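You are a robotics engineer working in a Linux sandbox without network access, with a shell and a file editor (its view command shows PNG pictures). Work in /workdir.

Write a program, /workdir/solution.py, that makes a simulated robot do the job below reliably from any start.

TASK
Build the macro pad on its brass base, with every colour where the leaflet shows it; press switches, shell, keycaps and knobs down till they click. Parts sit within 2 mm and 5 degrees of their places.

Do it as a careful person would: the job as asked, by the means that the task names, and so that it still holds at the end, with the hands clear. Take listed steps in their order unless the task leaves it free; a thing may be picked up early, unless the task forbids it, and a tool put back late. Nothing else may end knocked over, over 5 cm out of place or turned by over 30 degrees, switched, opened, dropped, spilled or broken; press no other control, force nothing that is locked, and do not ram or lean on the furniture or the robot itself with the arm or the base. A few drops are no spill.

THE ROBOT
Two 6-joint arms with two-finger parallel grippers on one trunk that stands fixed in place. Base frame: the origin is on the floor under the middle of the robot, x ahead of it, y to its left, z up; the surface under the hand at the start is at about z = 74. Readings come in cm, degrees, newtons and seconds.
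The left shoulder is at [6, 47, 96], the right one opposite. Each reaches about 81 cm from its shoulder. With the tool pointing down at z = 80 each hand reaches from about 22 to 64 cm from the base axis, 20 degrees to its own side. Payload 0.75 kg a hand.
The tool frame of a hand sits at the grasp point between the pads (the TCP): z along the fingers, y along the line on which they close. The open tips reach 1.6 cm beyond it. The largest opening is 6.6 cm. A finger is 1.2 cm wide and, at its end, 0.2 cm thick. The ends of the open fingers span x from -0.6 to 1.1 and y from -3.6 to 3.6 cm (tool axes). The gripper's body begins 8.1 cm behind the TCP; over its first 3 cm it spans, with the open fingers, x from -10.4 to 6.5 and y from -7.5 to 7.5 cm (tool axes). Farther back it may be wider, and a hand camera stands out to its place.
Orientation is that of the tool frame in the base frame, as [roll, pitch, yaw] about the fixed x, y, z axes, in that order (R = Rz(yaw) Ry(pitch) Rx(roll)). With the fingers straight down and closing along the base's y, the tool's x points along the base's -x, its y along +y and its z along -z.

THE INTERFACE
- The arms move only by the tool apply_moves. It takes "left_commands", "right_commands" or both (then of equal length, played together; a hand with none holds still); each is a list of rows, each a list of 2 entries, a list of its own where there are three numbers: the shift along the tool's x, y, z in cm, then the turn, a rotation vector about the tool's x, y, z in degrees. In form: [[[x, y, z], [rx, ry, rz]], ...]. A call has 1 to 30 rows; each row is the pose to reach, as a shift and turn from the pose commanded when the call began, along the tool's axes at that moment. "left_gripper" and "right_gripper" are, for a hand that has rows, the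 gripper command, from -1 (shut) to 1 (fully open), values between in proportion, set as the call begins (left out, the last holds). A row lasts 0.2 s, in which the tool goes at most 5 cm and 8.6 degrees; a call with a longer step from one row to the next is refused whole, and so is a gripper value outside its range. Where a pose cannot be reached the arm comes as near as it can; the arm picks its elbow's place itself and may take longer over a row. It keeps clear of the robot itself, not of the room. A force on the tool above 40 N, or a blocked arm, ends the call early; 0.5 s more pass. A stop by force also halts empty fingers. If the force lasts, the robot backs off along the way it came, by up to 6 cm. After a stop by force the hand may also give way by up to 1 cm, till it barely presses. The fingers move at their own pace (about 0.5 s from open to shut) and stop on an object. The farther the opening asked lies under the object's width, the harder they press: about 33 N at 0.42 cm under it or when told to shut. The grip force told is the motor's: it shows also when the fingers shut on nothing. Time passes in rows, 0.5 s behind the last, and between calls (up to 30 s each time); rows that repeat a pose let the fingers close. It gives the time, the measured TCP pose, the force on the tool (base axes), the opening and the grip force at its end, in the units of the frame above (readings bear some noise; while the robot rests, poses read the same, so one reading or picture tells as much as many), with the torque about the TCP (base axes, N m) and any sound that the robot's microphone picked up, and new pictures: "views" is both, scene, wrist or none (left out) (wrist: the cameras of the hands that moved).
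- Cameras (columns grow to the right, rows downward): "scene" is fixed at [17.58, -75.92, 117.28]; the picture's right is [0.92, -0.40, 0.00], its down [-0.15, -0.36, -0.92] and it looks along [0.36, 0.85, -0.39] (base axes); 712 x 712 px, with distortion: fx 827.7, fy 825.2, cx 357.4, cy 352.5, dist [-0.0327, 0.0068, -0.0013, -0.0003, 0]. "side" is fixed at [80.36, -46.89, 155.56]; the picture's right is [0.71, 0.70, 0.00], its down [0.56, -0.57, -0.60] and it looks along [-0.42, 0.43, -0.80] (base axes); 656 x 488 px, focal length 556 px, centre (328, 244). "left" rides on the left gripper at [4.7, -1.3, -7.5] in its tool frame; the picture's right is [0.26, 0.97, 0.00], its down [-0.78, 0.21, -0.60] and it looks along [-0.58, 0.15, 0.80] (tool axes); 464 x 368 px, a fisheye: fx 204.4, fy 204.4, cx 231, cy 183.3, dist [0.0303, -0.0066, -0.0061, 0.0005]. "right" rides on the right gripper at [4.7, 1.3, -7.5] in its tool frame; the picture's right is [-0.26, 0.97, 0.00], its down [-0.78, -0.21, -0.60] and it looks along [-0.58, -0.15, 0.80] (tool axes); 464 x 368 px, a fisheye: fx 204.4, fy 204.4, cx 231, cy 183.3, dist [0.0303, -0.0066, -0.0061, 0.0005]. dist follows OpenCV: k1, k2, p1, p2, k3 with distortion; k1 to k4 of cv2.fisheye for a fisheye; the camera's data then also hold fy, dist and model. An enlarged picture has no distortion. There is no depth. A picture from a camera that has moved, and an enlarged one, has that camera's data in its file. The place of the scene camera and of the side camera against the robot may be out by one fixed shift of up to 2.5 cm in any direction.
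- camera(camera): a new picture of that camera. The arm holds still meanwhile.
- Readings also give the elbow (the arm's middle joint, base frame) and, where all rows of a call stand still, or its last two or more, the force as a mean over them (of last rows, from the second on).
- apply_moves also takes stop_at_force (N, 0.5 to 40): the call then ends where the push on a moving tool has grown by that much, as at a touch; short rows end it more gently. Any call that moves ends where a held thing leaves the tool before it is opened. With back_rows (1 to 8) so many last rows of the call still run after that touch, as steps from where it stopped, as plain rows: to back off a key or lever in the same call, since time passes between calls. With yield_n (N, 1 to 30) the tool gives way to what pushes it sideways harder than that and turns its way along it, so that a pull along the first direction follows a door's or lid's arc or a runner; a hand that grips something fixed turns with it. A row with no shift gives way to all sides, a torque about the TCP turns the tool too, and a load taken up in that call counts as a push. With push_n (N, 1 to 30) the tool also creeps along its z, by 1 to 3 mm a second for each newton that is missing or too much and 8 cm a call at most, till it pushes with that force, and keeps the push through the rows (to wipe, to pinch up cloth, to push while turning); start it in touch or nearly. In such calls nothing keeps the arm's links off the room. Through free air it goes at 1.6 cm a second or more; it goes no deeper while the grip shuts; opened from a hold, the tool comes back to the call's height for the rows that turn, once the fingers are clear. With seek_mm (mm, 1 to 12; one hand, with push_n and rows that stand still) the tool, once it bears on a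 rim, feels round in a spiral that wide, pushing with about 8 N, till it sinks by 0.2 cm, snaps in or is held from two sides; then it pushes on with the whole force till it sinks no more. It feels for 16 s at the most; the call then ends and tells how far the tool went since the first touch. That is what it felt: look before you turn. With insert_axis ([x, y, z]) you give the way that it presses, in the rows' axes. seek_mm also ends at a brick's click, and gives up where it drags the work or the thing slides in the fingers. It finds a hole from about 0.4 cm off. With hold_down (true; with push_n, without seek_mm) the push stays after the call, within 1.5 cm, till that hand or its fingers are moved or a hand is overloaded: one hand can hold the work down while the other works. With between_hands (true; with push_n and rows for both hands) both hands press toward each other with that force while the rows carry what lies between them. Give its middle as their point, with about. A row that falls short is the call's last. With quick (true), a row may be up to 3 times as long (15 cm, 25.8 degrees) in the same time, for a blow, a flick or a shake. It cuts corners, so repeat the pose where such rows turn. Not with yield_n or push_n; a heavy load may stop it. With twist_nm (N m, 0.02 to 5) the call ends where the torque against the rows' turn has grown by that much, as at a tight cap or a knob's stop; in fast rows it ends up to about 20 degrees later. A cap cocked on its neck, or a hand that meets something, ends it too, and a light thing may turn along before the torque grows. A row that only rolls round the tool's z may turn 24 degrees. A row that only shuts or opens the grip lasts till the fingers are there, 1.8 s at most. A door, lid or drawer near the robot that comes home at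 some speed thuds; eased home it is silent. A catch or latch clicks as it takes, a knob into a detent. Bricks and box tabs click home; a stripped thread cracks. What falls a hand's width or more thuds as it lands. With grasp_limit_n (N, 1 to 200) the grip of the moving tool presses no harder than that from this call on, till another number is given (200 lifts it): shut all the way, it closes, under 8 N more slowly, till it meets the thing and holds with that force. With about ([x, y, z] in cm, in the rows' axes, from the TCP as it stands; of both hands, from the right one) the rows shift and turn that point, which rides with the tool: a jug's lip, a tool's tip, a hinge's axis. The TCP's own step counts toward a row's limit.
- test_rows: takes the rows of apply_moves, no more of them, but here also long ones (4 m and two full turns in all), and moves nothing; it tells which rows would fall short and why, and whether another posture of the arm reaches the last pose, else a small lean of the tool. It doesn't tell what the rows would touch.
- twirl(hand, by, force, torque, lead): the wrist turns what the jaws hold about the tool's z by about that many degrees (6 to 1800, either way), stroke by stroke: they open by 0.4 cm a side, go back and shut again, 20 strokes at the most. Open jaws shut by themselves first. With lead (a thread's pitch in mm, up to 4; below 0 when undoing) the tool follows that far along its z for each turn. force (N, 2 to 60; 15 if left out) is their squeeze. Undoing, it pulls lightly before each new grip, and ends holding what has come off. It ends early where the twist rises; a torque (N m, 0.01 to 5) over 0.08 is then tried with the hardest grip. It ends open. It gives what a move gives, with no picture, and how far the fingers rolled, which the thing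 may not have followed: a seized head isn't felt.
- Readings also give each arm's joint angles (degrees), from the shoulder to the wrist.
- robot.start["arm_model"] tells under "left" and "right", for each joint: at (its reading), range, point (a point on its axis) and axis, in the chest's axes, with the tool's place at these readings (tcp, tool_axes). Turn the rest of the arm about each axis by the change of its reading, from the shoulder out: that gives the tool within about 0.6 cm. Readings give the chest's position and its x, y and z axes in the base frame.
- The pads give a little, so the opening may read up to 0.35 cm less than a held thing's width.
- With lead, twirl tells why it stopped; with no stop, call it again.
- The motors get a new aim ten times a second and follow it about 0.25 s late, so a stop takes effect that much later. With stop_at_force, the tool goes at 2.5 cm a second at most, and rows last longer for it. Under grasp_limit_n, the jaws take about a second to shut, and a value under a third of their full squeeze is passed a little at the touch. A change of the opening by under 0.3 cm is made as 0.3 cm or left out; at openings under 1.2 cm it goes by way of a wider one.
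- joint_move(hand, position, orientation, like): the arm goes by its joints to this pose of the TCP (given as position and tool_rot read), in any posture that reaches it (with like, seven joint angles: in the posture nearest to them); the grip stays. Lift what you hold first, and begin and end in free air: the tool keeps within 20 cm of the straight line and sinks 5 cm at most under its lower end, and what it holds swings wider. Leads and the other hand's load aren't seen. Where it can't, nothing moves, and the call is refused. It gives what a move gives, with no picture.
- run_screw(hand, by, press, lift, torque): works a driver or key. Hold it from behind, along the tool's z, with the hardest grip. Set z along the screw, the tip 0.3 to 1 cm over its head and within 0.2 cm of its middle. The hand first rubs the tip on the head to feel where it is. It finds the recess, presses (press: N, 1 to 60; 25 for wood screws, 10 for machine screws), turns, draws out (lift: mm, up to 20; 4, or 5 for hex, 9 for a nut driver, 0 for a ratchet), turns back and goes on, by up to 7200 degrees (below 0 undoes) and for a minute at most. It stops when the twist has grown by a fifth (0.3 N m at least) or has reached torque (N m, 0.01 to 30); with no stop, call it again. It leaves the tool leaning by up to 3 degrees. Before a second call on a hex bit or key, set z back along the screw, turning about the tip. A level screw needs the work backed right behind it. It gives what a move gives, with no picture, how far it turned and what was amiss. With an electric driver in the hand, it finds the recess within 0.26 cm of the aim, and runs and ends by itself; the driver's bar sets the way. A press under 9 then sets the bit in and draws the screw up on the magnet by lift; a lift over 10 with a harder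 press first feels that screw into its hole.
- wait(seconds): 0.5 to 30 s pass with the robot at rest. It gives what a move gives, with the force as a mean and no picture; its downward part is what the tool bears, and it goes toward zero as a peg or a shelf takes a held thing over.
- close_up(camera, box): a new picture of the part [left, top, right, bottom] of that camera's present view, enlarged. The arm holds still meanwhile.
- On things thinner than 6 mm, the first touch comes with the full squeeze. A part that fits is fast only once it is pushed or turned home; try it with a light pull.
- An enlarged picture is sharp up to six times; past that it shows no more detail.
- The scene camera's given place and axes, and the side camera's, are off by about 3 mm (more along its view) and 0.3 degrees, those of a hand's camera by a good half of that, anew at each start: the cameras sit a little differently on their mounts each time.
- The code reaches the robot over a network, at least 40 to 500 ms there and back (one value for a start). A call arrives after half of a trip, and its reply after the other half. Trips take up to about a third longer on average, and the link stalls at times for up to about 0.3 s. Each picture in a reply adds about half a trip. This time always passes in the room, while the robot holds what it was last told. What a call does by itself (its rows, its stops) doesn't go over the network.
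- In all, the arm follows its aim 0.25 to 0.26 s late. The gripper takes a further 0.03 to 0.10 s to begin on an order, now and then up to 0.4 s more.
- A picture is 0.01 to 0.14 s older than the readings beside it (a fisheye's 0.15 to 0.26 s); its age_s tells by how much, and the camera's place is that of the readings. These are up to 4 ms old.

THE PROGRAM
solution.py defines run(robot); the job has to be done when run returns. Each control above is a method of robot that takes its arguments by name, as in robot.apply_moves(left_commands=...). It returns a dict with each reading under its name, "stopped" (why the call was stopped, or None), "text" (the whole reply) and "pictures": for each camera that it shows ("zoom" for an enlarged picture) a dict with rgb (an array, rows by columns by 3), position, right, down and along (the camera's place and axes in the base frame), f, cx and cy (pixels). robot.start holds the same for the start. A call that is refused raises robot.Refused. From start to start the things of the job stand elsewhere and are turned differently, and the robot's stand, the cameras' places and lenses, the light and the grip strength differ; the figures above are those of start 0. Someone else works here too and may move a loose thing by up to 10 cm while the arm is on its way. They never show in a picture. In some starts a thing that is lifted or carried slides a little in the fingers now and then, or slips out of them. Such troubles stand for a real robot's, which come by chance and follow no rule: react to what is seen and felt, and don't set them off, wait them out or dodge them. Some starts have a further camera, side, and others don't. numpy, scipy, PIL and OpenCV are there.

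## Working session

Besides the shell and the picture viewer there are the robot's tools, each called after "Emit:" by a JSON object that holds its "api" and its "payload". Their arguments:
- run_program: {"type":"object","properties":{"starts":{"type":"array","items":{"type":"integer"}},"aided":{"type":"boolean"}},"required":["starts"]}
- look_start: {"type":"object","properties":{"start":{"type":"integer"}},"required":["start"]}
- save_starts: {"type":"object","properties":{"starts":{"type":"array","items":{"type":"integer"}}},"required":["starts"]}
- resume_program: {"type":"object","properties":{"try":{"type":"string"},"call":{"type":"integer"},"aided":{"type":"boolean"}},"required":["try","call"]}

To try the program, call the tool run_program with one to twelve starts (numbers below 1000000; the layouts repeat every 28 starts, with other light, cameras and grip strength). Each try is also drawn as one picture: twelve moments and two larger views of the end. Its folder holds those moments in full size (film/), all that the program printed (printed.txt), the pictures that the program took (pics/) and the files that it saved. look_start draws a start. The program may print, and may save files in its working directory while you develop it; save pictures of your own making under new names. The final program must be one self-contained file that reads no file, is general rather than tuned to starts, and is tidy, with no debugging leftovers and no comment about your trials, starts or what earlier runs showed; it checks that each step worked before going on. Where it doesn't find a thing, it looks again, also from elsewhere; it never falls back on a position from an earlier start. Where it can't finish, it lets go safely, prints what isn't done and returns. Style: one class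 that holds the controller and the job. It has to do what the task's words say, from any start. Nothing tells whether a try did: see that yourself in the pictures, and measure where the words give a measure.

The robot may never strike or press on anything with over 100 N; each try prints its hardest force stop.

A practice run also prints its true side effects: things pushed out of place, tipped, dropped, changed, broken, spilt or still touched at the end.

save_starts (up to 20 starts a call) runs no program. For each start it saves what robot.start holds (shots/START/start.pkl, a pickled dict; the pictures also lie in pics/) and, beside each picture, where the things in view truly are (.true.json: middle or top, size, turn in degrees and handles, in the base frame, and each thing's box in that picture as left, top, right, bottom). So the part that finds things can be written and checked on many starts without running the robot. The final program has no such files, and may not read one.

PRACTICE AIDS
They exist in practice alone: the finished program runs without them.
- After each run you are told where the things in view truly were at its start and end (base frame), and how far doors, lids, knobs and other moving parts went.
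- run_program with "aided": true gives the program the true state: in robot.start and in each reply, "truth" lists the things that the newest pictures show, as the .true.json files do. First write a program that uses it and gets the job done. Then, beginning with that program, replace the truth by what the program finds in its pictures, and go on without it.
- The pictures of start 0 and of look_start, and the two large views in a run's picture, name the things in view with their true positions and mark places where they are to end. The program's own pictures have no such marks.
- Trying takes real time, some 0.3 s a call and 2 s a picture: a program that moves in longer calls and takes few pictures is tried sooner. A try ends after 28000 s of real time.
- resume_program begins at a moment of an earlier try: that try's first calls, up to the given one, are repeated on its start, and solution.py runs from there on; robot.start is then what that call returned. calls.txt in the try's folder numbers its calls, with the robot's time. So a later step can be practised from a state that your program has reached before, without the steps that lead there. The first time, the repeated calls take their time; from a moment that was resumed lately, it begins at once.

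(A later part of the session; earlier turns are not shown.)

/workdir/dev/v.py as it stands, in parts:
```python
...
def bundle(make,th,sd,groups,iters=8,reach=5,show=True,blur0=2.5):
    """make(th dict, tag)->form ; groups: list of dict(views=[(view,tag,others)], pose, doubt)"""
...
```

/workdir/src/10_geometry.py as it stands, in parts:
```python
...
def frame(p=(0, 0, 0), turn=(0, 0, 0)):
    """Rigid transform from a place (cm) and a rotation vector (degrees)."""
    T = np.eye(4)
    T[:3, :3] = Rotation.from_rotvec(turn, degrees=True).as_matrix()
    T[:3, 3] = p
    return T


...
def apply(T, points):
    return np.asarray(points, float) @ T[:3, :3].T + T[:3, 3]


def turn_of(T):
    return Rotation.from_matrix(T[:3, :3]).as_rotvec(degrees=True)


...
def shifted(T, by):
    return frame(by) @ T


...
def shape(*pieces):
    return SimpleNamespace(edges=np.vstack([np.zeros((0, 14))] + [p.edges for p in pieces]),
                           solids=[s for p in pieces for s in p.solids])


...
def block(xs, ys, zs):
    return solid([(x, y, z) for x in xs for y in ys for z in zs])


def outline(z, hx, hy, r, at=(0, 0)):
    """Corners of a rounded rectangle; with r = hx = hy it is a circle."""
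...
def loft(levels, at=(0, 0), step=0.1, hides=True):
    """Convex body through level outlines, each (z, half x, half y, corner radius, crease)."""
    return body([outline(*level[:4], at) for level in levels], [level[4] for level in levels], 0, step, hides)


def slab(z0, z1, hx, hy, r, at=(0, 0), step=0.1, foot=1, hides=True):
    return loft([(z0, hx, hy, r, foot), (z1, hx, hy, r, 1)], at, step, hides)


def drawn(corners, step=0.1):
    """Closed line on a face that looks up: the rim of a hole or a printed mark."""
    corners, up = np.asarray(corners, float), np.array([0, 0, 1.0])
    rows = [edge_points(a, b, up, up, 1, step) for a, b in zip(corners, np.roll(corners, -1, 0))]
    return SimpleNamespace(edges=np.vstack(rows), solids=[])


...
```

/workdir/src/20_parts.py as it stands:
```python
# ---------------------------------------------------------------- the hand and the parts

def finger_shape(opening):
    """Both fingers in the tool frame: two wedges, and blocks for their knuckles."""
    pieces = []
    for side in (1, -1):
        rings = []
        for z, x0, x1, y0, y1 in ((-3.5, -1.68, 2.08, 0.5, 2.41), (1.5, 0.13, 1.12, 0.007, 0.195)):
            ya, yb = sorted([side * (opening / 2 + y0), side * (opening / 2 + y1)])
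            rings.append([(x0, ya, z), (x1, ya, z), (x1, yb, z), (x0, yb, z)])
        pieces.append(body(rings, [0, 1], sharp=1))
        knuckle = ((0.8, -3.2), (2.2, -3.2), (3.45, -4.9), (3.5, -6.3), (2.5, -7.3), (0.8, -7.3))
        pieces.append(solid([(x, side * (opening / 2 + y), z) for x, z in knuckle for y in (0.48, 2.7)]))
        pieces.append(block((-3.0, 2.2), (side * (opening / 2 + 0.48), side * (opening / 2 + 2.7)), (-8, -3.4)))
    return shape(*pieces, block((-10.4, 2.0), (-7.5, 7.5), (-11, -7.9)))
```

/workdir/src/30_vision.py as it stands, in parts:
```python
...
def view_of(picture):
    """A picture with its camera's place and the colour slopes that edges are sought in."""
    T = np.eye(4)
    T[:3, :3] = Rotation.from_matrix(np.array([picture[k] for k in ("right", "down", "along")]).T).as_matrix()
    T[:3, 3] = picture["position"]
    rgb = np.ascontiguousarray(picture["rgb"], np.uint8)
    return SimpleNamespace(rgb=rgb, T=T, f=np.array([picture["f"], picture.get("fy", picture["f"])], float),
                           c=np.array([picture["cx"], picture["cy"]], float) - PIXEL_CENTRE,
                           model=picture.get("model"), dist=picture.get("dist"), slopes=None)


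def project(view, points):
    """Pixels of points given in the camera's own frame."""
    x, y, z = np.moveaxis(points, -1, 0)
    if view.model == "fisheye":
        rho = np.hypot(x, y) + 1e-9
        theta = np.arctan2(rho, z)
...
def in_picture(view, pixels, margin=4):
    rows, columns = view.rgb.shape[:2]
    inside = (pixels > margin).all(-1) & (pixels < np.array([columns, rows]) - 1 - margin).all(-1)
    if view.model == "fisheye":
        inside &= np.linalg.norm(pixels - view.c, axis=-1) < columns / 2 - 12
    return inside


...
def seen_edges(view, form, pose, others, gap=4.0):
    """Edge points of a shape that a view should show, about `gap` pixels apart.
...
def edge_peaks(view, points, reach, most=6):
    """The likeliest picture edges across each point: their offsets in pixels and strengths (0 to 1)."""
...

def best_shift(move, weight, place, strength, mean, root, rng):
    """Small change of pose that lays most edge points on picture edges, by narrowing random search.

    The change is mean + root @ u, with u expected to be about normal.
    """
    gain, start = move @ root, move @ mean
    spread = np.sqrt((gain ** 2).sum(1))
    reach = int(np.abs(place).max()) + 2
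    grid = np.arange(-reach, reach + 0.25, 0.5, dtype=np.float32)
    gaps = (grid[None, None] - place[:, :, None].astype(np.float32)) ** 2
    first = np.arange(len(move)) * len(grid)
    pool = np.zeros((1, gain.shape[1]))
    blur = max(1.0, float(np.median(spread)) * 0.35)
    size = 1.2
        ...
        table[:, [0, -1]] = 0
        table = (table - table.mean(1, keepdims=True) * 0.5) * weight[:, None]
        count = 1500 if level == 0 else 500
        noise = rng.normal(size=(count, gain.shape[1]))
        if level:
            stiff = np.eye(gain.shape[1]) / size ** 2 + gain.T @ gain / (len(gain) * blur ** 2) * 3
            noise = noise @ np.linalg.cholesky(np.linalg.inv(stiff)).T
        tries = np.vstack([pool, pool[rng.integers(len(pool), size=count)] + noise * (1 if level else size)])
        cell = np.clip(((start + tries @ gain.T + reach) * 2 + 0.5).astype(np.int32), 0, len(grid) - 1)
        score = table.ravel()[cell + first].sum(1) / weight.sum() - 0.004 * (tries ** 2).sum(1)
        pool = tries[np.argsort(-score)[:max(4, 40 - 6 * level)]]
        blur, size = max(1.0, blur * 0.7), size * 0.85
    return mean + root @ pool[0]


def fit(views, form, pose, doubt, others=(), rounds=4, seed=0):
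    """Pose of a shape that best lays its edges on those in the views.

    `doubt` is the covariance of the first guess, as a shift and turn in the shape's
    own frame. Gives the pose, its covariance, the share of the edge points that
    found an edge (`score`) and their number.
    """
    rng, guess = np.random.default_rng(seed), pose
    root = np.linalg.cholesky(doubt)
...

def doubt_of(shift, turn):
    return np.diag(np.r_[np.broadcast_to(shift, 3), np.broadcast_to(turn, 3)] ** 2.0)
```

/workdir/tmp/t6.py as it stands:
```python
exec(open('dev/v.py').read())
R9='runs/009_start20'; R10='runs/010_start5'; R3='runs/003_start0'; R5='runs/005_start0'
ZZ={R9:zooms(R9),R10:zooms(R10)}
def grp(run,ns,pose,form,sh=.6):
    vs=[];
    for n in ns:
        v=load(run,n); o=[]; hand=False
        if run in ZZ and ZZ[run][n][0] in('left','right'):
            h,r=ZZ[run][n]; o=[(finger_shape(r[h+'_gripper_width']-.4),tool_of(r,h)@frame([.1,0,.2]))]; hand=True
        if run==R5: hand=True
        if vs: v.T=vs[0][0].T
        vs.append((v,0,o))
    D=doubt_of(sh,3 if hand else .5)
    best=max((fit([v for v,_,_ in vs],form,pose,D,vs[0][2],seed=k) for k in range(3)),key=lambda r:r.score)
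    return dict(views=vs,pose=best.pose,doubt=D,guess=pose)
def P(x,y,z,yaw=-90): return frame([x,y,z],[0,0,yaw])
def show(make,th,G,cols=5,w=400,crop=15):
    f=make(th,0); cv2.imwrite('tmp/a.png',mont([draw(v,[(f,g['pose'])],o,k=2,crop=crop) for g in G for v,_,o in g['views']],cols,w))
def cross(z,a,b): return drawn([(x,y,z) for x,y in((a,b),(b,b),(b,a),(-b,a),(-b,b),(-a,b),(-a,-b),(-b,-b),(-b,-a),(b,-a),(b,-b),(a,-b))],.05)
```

View /workdir/tmp/a.png

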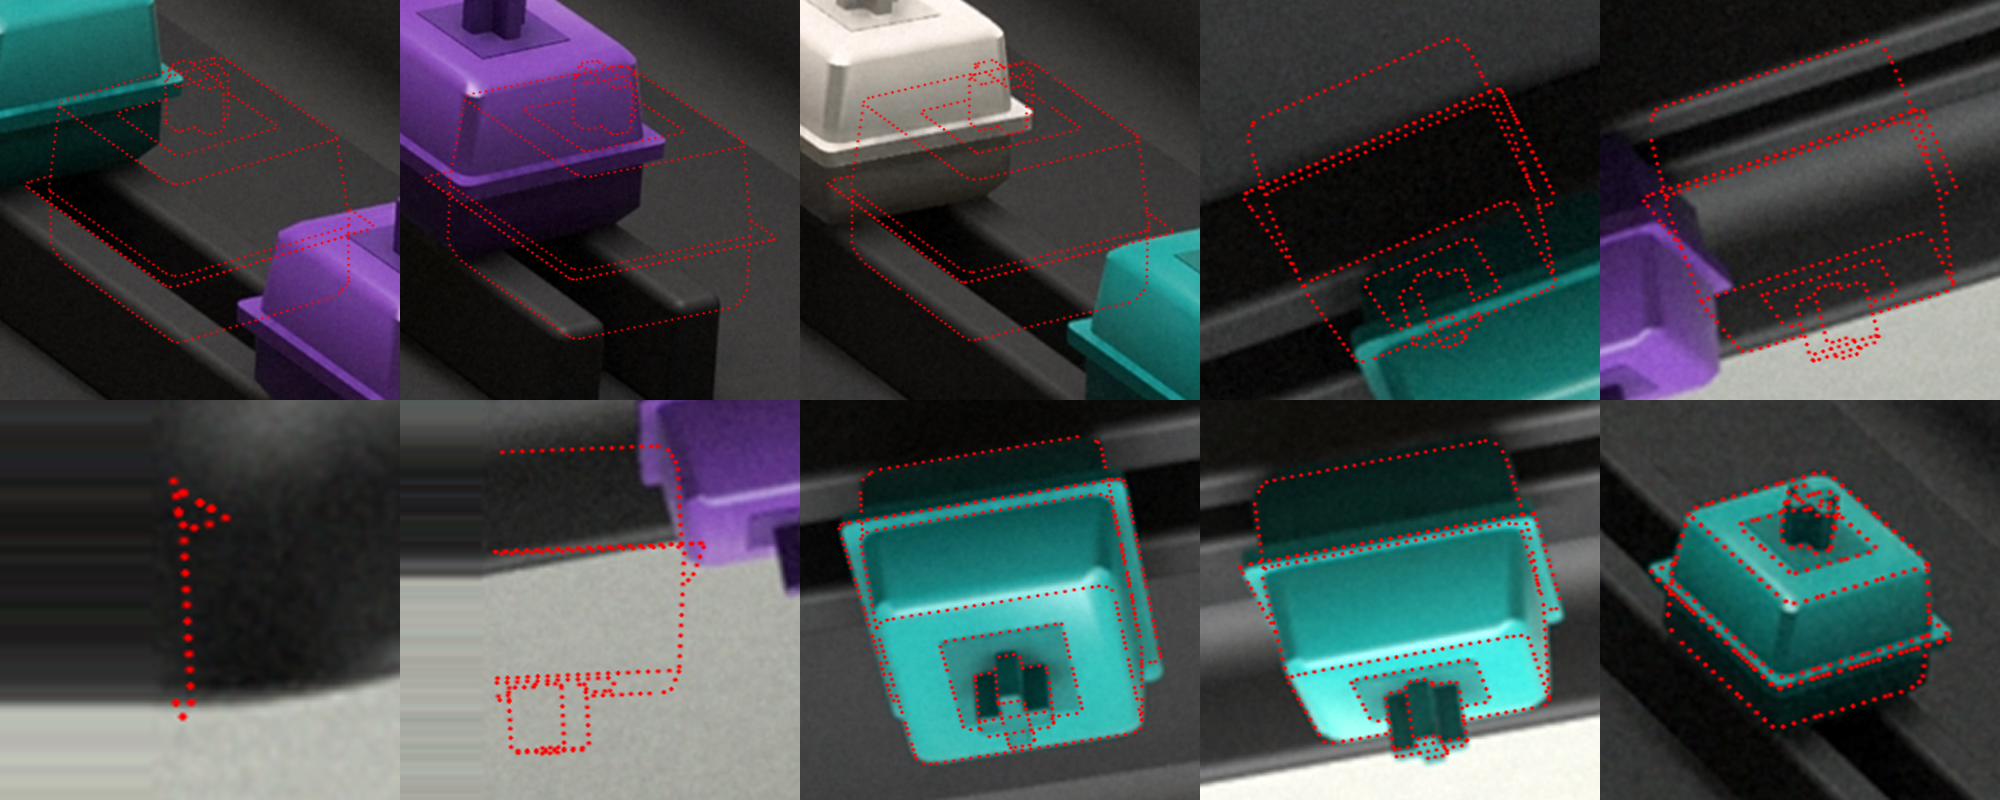

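```bash
cd /workdir; python3 - <<'E'
s=open('src/20_parts.py').read()
s=s.replace("((-3.5, -1.68, 2.08, 0.5, 2.41), (1.5, 0.13, 1.12, 0.007, 0.195))","((-3.48, -1.92, 1.84, 0.5, 2.41), (1.52, -0.11, 0.88, 0.007, 0.195))")
s=s.replace("((0.8, -3.2), (2.2, -3.2), (3.45, -4.9), (3.5, -6.3), (2.5, -7.3), (0.8, -7.3))","((0.6, -3.2), (2.0, -3.2), (3.2, -4.9), (3.3, -6.3), (2.3, -7.3), (0.6, -7.3))").replace("block((-3.0, 2.2)","block((-3.2, 2.0)")
open('src/20_parts.py','w').write(s)
s=open('src/30_vision.py').read()
s=s.replace('''model=picture.get("model"), dist=picture.get("dist"), slopes=None)
''','''model=picture.get("model"), dist=picture.get("dist"), slopes=None)


def halved(view):
    rows, columns = (n // 2 for n in view.rgb.shape[:2])
    rgb = cv2.resize(view.rgb[:2 * rows, :2 * columns], (columns, rows), interpolation=cv2.INTER_AREA)
    return SimpleNamespace(**{**vars(view), "rgb": rgb, "f": view.f / 2, "c": (view.c - 0.5) / 2, "slopes": None})
''')
s=s.replace("columns / 2 - 12","columns * 0.475")
a=s.index('def fit('); b=s.index('def doubt_of')
s=s[:a]+'''def fit(views, form, pose, doubt, others=(), seed=0):
    """Pose of a shape that best lays its edges on those in the views.

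    `doubt` is the covariance of the first guess, as a shift and turn in the shape's
    own frame. Gives the pose, its covariance, the share of the edge points that
    found an edge (`score`) and their number.
    """
    rng, guess = np.random.default_rng(seed), pose
    root = np.linalg.cholesky(doubt)
    belief = np.linalg.inv(doubt)
    result = SimpleNamespace(pose=pose, doubt=doubt, score=0.0, count=0)
    for narrow in (1.0, 0.3, 0.1, 0.0, 0.0):
        seen = [(v, seen_edges(v, form, pose, others)) for v in views]
        seen = [(v, s) for v, s in seen if len(s.rows)]
        if sum(len(s.rows) for _, s in seen) < 12:
            return SimpleNamespace(pose=guess, doubt=doubt, score=0.0, count=0)
        spreads = [narrow * np.median(np.linalg.norm(s.move @ root, axis=1)) for _, s in seen]
        if 0 < narrow < 1 and max(spreads) < 1.5:
            continue
        for k, (view, points) in enumerate(seen):
            while spreads[k] > 20 and len(points.rows) > 30:
                view, spreads[k] = halved(view), spreads[k] / 2
                points = seen_edges(view, form, pose, others)
            seen[k] = view, points
        seen = [(v, s) for v, s in seen if len(s.rows)]
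        move = np.vstack([s.move for _, s in seen])
        weight = np.concatenate([s.weight for _, s in seen])
        back = inv(pose) @ guess
        mean = np.r_[back[:3, 3], turn_of(back)]
        reach = int(np.clip(3 * max(spreads) + 4, 4, 64))
        peaks = [edge_peaks(v, s, reach, 9 if reach > 20 else 4) for v, s in seen]
        place, strength = (np.vstack(p) for p in zip(*peaks))
        change = np.zeros(6)
        if narrow:
            few = slice(None, None, 1 + len(move) // 300)
            change = best_shift(move[few], weight[few], place[few], strength[few], root * narrow, rng)
        for blur in (1.5, 1.2, 1.0, 0.8, 0.8, 0.8):
            miss = place - (move @ change)[:, None]
            like = strength * np.exp(-0.5 * (miss / blur) ** 2)
            share = like / (like.sum(1, keepdims=True) + 0.15)
            pull = share.sum(1) * weight * min(1.0, 60 / weight.sum()) / 0.7 ** 2
            aim = (share * place).sum(1) / (share.sum(1) + 1e-9)
            info = belief + (move.T * pull) @ move
            change = np.linalg.solve(info, belief @ mean + move.T @ (pull * aim))
        pose = pose @ frame(change[:3], change[3:])
        found = (strength * np.exp(-0.5 * ((place - (move @ change)[:, None]) / 1.2) ** 2)).max(1)
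        result = SimpleNamespace(pose=pose, doubt=np.linalg.inv(info), count=len(found),
                                 score=float(found @ weight / weight.sum()))
    return result


'''+s[b:]
s=s.replace("def best_shift(move, weight, place, strength, mean, root, rng):","def best_shift(move, weight, place, strength, root, rng):").replace("The change is mean + root @ u","The change is root @ u").replace("gain, start = move @ root, move @ mean","gain = move @ root").replace("(start + tries @ gain.T + reach)","(tries @ gain.T + reach)").replace("return mean + root @ pool[0]","return root @ pool[0]")
open('src/30_vision.py','w').write(s)
s=open('tmp/t6.py').read()
s=s.replace("def grp(run,ns,pose,form,sh=.6):","def grp(run,ns,pose,form,sh=.6,px=None,zc=0):").replace("    best=max(","""    if px is not None:
        v=vs[0][0]; c=apply(inv(v.T)@pose,[0,0,zc]); n=np.r_[(np.array(px)*v.rgb.shape[1]-v.c)/v.f,1]*c[2]; pose=shifted(pose,v.T[:3,:3]@(n-c)); D=doubt_of(.2,2 if hand else .5)
    best=max(""")
open('tmp/t6.py','w').write(s)
E
cat > tmp/t7.py <<'E'
exec(open('tmp/t6.py').read())
def sw(t,_):
    return shape(loft([(0,t['l0'],t['l0'],.05,1),(t['zl'],t['l1'],t['l1'],.05,0),(t['zf'],t['l1'],t['l1'],.05,0)],step=.05),
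      slab(t['zf'],t['zf']+t['ft'],.78,.78,.02,step=.05),
      loft([(t['zf']+t['ft'],t['u0'],t['u0'],.09,1),(t['zu']-.06,t['u1'],t['u1'],.09,1),(t['zu'],t['u1']-.06,t['u1']-.06,.06,0)],step=.05),
      slab(t['zu'],t['zs'],t['s'],t['s2'],.01,step=.05,foot=0),slab(t['zu'],t['zs'],t['s2'],t['s'],.01,step=.05,foot=0),drawn(outline(t['zu'],t['qx'],t['qy'],.01),.05))
th=dict(l0=.55,zl=.2,l1=.68,zf=.5,ft=.08,u0=.69,zu=1.14,u1=.62,zs=1.5,s=.2,s2=.06,qx=.32,qy=.36)
f=sw(th,0)
def g(run,n,p,px): return grp(run,[n],p,f,px=np.array(px)/400,zc=.65)
G=[g(R10,4,P(61.8,-26,75.2,-87),(168,187)),g(R10,4,P(62,-30.2,75.2,-87),(296,277)),g(R10,4,P(61.6,-21.8,75.2,-87),(55,106)),g(R10,47,P(61.8,-26,75.2,-87),(268,200)),g(R10,50,P(61.8,-26,75.2,-87),(333,133)),g(R10,50,P(62,-30.2,75.2,-87),(96,208)),g(R10,54,P(62,-30.2,75.2,-87),(86,147)),grp(R9,[82],P(56.5,-25.7,75.2),f),grp(R9,[101],P(56.5,-25.7,75.2),f),grp(R3,[6],P(55.8,-31.2,75.2),f)]
sd={k:.05 for k in th}; sd['zf']=.001
th=bundle(sw,th,sd,G,iters=12,blur0=4); show(sw,th,G)
for g in G: print(g['pose'][:3,3]-g['guess'][:3,3],turn_of(g['pose']@inv(g['guess'])))
E
python3 tmp/t7.py
```

```text
{'l0': (0.598, 0.002), 'zl': (0.15, 0.005), 'l1': (0.69, 0.001), 'zf': (0.499, 0.001), 'ft': (0.107, 0.001), 'u0': (0.695, 0.001), 'zu': (1.179, 0.002), 'u1': (0.641, 0.001), 'zs': (1.52, 0.002), 's': (0.197, 0.001), 's2': (0.062, 0.001), 'qx': (0.338, 0.002), 'qy': (0.348, 0.002)}
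scores [0.66 0.65 0.67 0.57 0.32 0.35 0.52 0.55 0.56 0.49]
[-0.12 -0.13  0.2 ] [ 0.14  0.2  -0.31]
[-0.17 -0.21  0.25] [ 0.1   0.22 -0.28]
[-0.2  -0.25  0.24] [ 0.12  0.17 -0.21]
[-0.53 -0.03  0.6 ] [-2.25 -2.29  3.09]
[-0.72 -0.14  0.42] [-2.59 -0.54 -1.51]
[-0.79  0.1   0.39] [-1.43 -0.01  8.85]
[-1.03 -0.27  0.5 ] [-2.77  1.09  2.63]
[-0.3  -0.12  0.35] [ 0.14  0.42 -2.42]
[-0.18 -0.36  0.17] [ 1.24  0.07 -1.93]
[-0.91 -0.31  0.5 ] [0.25 0.08 0.24]
```

View /workdir/tmp/a.png

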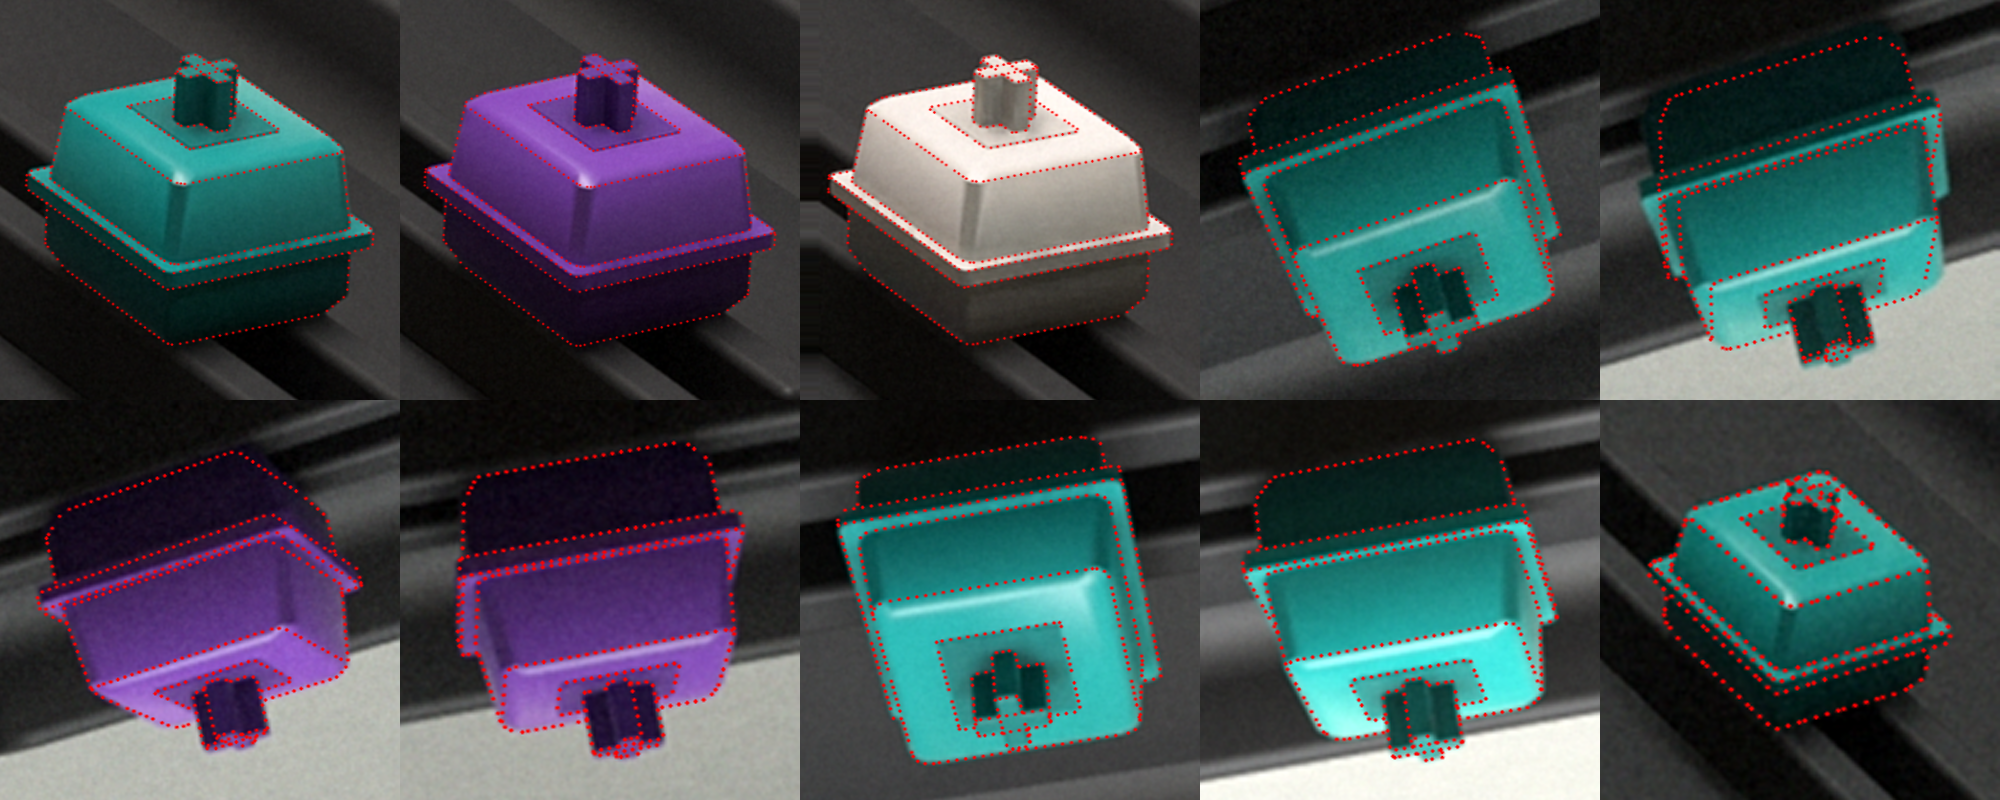

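```bash
cd /workdir && ls -la && wc -l src/* dev/*
```

```text
total 52
drwxr-xr-x  9 agent agent 4096 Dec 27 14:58 .
drwxr-xr-x 22 root  root  4096 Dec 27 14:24 ..
drwxr-xr-x  2 agent agent 4096 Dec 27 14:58 dev
-rwxr-xr-x  1 agent agent  836 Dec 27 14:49 mont.py
drwxr-xr-x  2 agent agent 4096 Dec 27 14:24 pics
drwxr-xr-x 10 agent agent 4096 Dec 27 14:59 runs
drwxr-xr-x 34 agent agent 4096 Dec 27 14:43 shots
-rw-r--r--  1 agent agent 4707 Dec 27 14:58 solution.py
drwxr-xr-x  2 agent agent 4096 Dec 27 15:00 src
drwxr-xr-x  3 agent agent 4096 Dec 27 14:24 start0
drwxr-xr-x  2 agent agent 4096 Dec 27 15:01 tmp
   10 src/00_head.py
  147 src/10_geometry.py
   17 src/20_parts.py
  196 src/30_vision.py
   31 dev/fr.py
   59 dev/lib0.py
   73 dev/v.py
  533 total
```

```bash
cd /workdir && cat src/00_head.py src/10_geometry.py src/20_parts.py
```

```text
"""Builds the macro pad on its brass base."""
from types import SimpleNamespace

import cv2
import numpy as np
from scipy.spatial import ConvexHull
from scipy.spatial.transform import Rotation

PIXEL_CENTRE = 0.5

# ---------------------------------------------------------------- frames

def frame(p=(0, 0, 0), turn=(0, 0, 0)):
    """Rigid transform from a place (cm) and a rotation vector (degrees)."""
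    T = np.eye(4)
    T[:3, :3] = Rotation.from_rotvec(turn, degrees=True).as_matrix()
    T[:3, 3] = p
    return T


def inv(T):
    out = np.eye(4)
    out[:3, :3] = T[:3, :3].T
    out[:3, 3] = -T[:3, :3].T @ T[:3, 3]
    return out


def apply(T, points):
    return np.asarray(points, float) @ T[:3, :3].T + T[:3, 3]


def turn_of(T):
    return Rotation.from_matrix(T[:3, :3]).as_rotvec(degrees=True)


def yaw_of(T):
    return np.degrees(np.arctan2(T[1, 0], T[0, 0]))


def tilt_of(T):
    return np.degrees(np.arccos(np.clip(T[2, 2], -1, 1)))


def wrap(angle):
    return (angle + 180) % 360 - 180


def shifted(T, by):
    return frame(by) @ T


def unit(v):
    return v / (np.linalg.norm(v, axis=-1, keepdims=True) + 1e-12)


# ---------------------------------------------------------------- shapes
# A shape is a set of convex solids, which hide what lies behind them, and of
# points along its edges. An edge point is a row of: place, direction, the
# normals of the two faces that meet there, 1 for a crease or 0 for an edge
# that shows in outline only, and the length of edge that the point stands for.

def shape(*pieces):
    return SimpleNamespace(edges=np.vstack([np.zeros((0, 14))] + [p.edges for p in pieces]),
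                           solids=[s for p in pieces for s in p.solids])


def edge_points(a, b, n1, n2, crease, step):
    length = np.linalg.norm(b - a)
    if length < 1e-4:
        return np.zeros((0, 14))
    n = max(1, int(np.ceil(length / step - 0.013)))
    places = a + np.outer((np.arange(n) + 0.5) / n, b - a)
    return np.hstack([places, np.tile(np.r_[(b - a) / length, n1, n2, crease, length / n], (n, 1))])


def solid(points):
    points = np.asarray(points, float)
    planes = np.unique(np.round(ConvexHull(points).equations, 4), axis=0)
    middle = (points.min(0) + points.max(0)) / 2
    hull = SimpleNamespace(planes=planes, middle=middle, radius=np.linalg.norm(points - middle, axis=1).max())
    return SimpleNamespace(edges=np.zeros((0, 14)), solids=[hull])


def block(xs, ys, zs):
    return solid([(x, y, z) for x in xs for y in ys for z in zs])


def outline(z, hx, hy, r, at=(0, 0)):
    """Corners of a rounded rectangle; with r = hx = hy it is a circle."""
    angles = np.radians(np.linspace(0, 90, 7))
    quarters = [np.c_[sx * (hx - r) + r * np.cos(angles + k * np.pi / 2),
                      sy * (hy - r) + r * np.sin(angles + k * np.pi / 2)]
                for k, (sx, sy) in enumerate([(1, 1), (-1, 1), (-1, -1), (1, -1)])]
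    flat = np.vstack(quarters) + at
    return np.c_[flat, np.full(len(flat), z)]


def body(rings, creases, sharp=0, step=0.1, hides=True):
    """Convex body through anticlockwise rings of corners, from the lowest ring to the highest."""
    rings = np.array(rings, float)
    rings = rings[:, np.linalg.norm(np.roll(rings, -1, 1) - rings, axis=2).max(0) > 1e-4]
    ahead = np.roll(rings, -1, 1)
    sides = unit(np.cross(ahead[1:] - rings[:-1], rings[1:] - ahead[:-1]))
    cap = np.tile([0, 0, 1.0], (1, rings.shape[1], 1))
    faces = np.concatenate([-cap, sides, cap])
    rows = []
    for k, crease in enumerate(creases):
        for i in range(rings.shape[1]):
            rows.append(edge_points(rings[k, i], ahead[k, i], faces[k, i], faces[k + 1, i], crease, step))
            if k:
                rows.append(edge_points(rings[k - 1, i], rings[k, i], faces[k, i - 1], faces[k, i], sharp, step))
    return SimpleNamespace(edges=np.vstack(rows), solids=solid(rings.reshape(-1, 3)).solids if hides else [])


def loft(levels, at=(0, 0), step=0.1, hides=True):
    """Convex body through level outlines, each (z, half x, half y, corner radius, crease)."""
    return body([outline(*level[:4], at) for level in levels], [level[4] for level in levels], 0, step, hides)


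def slab(z0, z1, hx, hy, r, at=(0, 0), step=0.1, foot=1, hides=True):
    return loft([(z0, hx, hy, r, foot), (z1, hx, hy, r, 1)], at, step, hides)


def drawn(corners, step=0.1):
    """Closed line on a face that looks up: the rim of a hole or a printed mark."""
    corners, up = np.asarray(corners, float), np.array([0, 0, 1.0])
    rows = [edge_points(a, b, up, up, 1, step) for a, b in zip(corners, np.roll(corners, -1, 0))]
    return SimpleNamespace(edges=np.vstack(rows), solids=[])


def moved(form, T):
    edges = form.edges.copy()
    edges[:, :3] = apply(T, edges[:, :3])
    for k in (3, 6, 9):
        edges[:, k:k + 3] = edges[:, k:k + 3] @ T[:3, :3].T
    return SimpleNamespace(edges=edges, solids=[
        SimpleNamespace(planes=s.planes @ inv(T), middle=apply(T, s.middle), radius=s.radius) for s in form.solids])


def hidden(form, eye, points):
    """Which points the solids of a shape hide from an eye, all in the shape's frame."""
    out = np.zeros(len(points), bool)
    rays = points - eye
    length = np.linalg.norm(rays, axis=1)
    rays = rays / length[:, None]
    for s in form.solids:
        reach = s.middle - eye
        near = np.flatnonzero(~out & (reach @ reach - (rays @ reach) ** 2 < s.radius ** 2))
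        if len(near):
            slope = rays[near] @ s.planes[:, :3].T
            cross = -(s.planes[:, :3] @ eye + s.planes[:, 3] + 0.006) / np.where(np.abs(slope) < 1e-9, 1e-9, slope)
            enter = np.where(slope < 0, cross, 0).max(1)
            leave = np.minimum(np.where(slope >= 0, cross, np.inf).min(1), length[near])
            out[near[enter < leave]] = True
    return out


# ---------------------------------------------------------------- the hand and the parts

def finger_shape(opening):
    """Both fingers in the tool frame: two wedges, and blocks for their knuckles."""
    pieces = []
    for side in (1, -1):
        rings = []
        for z, x0, x1, y0, y1 in ((-3.48, -1.92, 1.84, 0.5, 2.41), (1.52, -0.11, 0.88, 0.007, 0.195)):
            ya, yb = sorted([side * (opening / 2 + y0), side * (opening / 2 + y1)])
            rings.append([(x0, ya, z), (x1, ya, z), (x1, yb, z), (x0, yb, z)])
        pieces.append(body(rings, [0, 1], sharp=1))
        knuckle = ((0.6, -3.2), (2.0, -3.2), (3.2, -4.9), (3.3, -6.3), (2.3, -7.3), (0.6, -7.3))
        pieces.append(solid([(x, side * (opening / 2 + y), z) for x, z in knuckle for y in (0.48, 2.7)]))
        pieces.append(block((-3.2, 2.0), (side * (opening / 2 + 0.48), side * (opening / 2 + 2.7)), (-8, -3.4)))
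    return shape(*pieces, block((-10.4, 2.0), (-7.5, 7.5), (-11, -7.9)))
```

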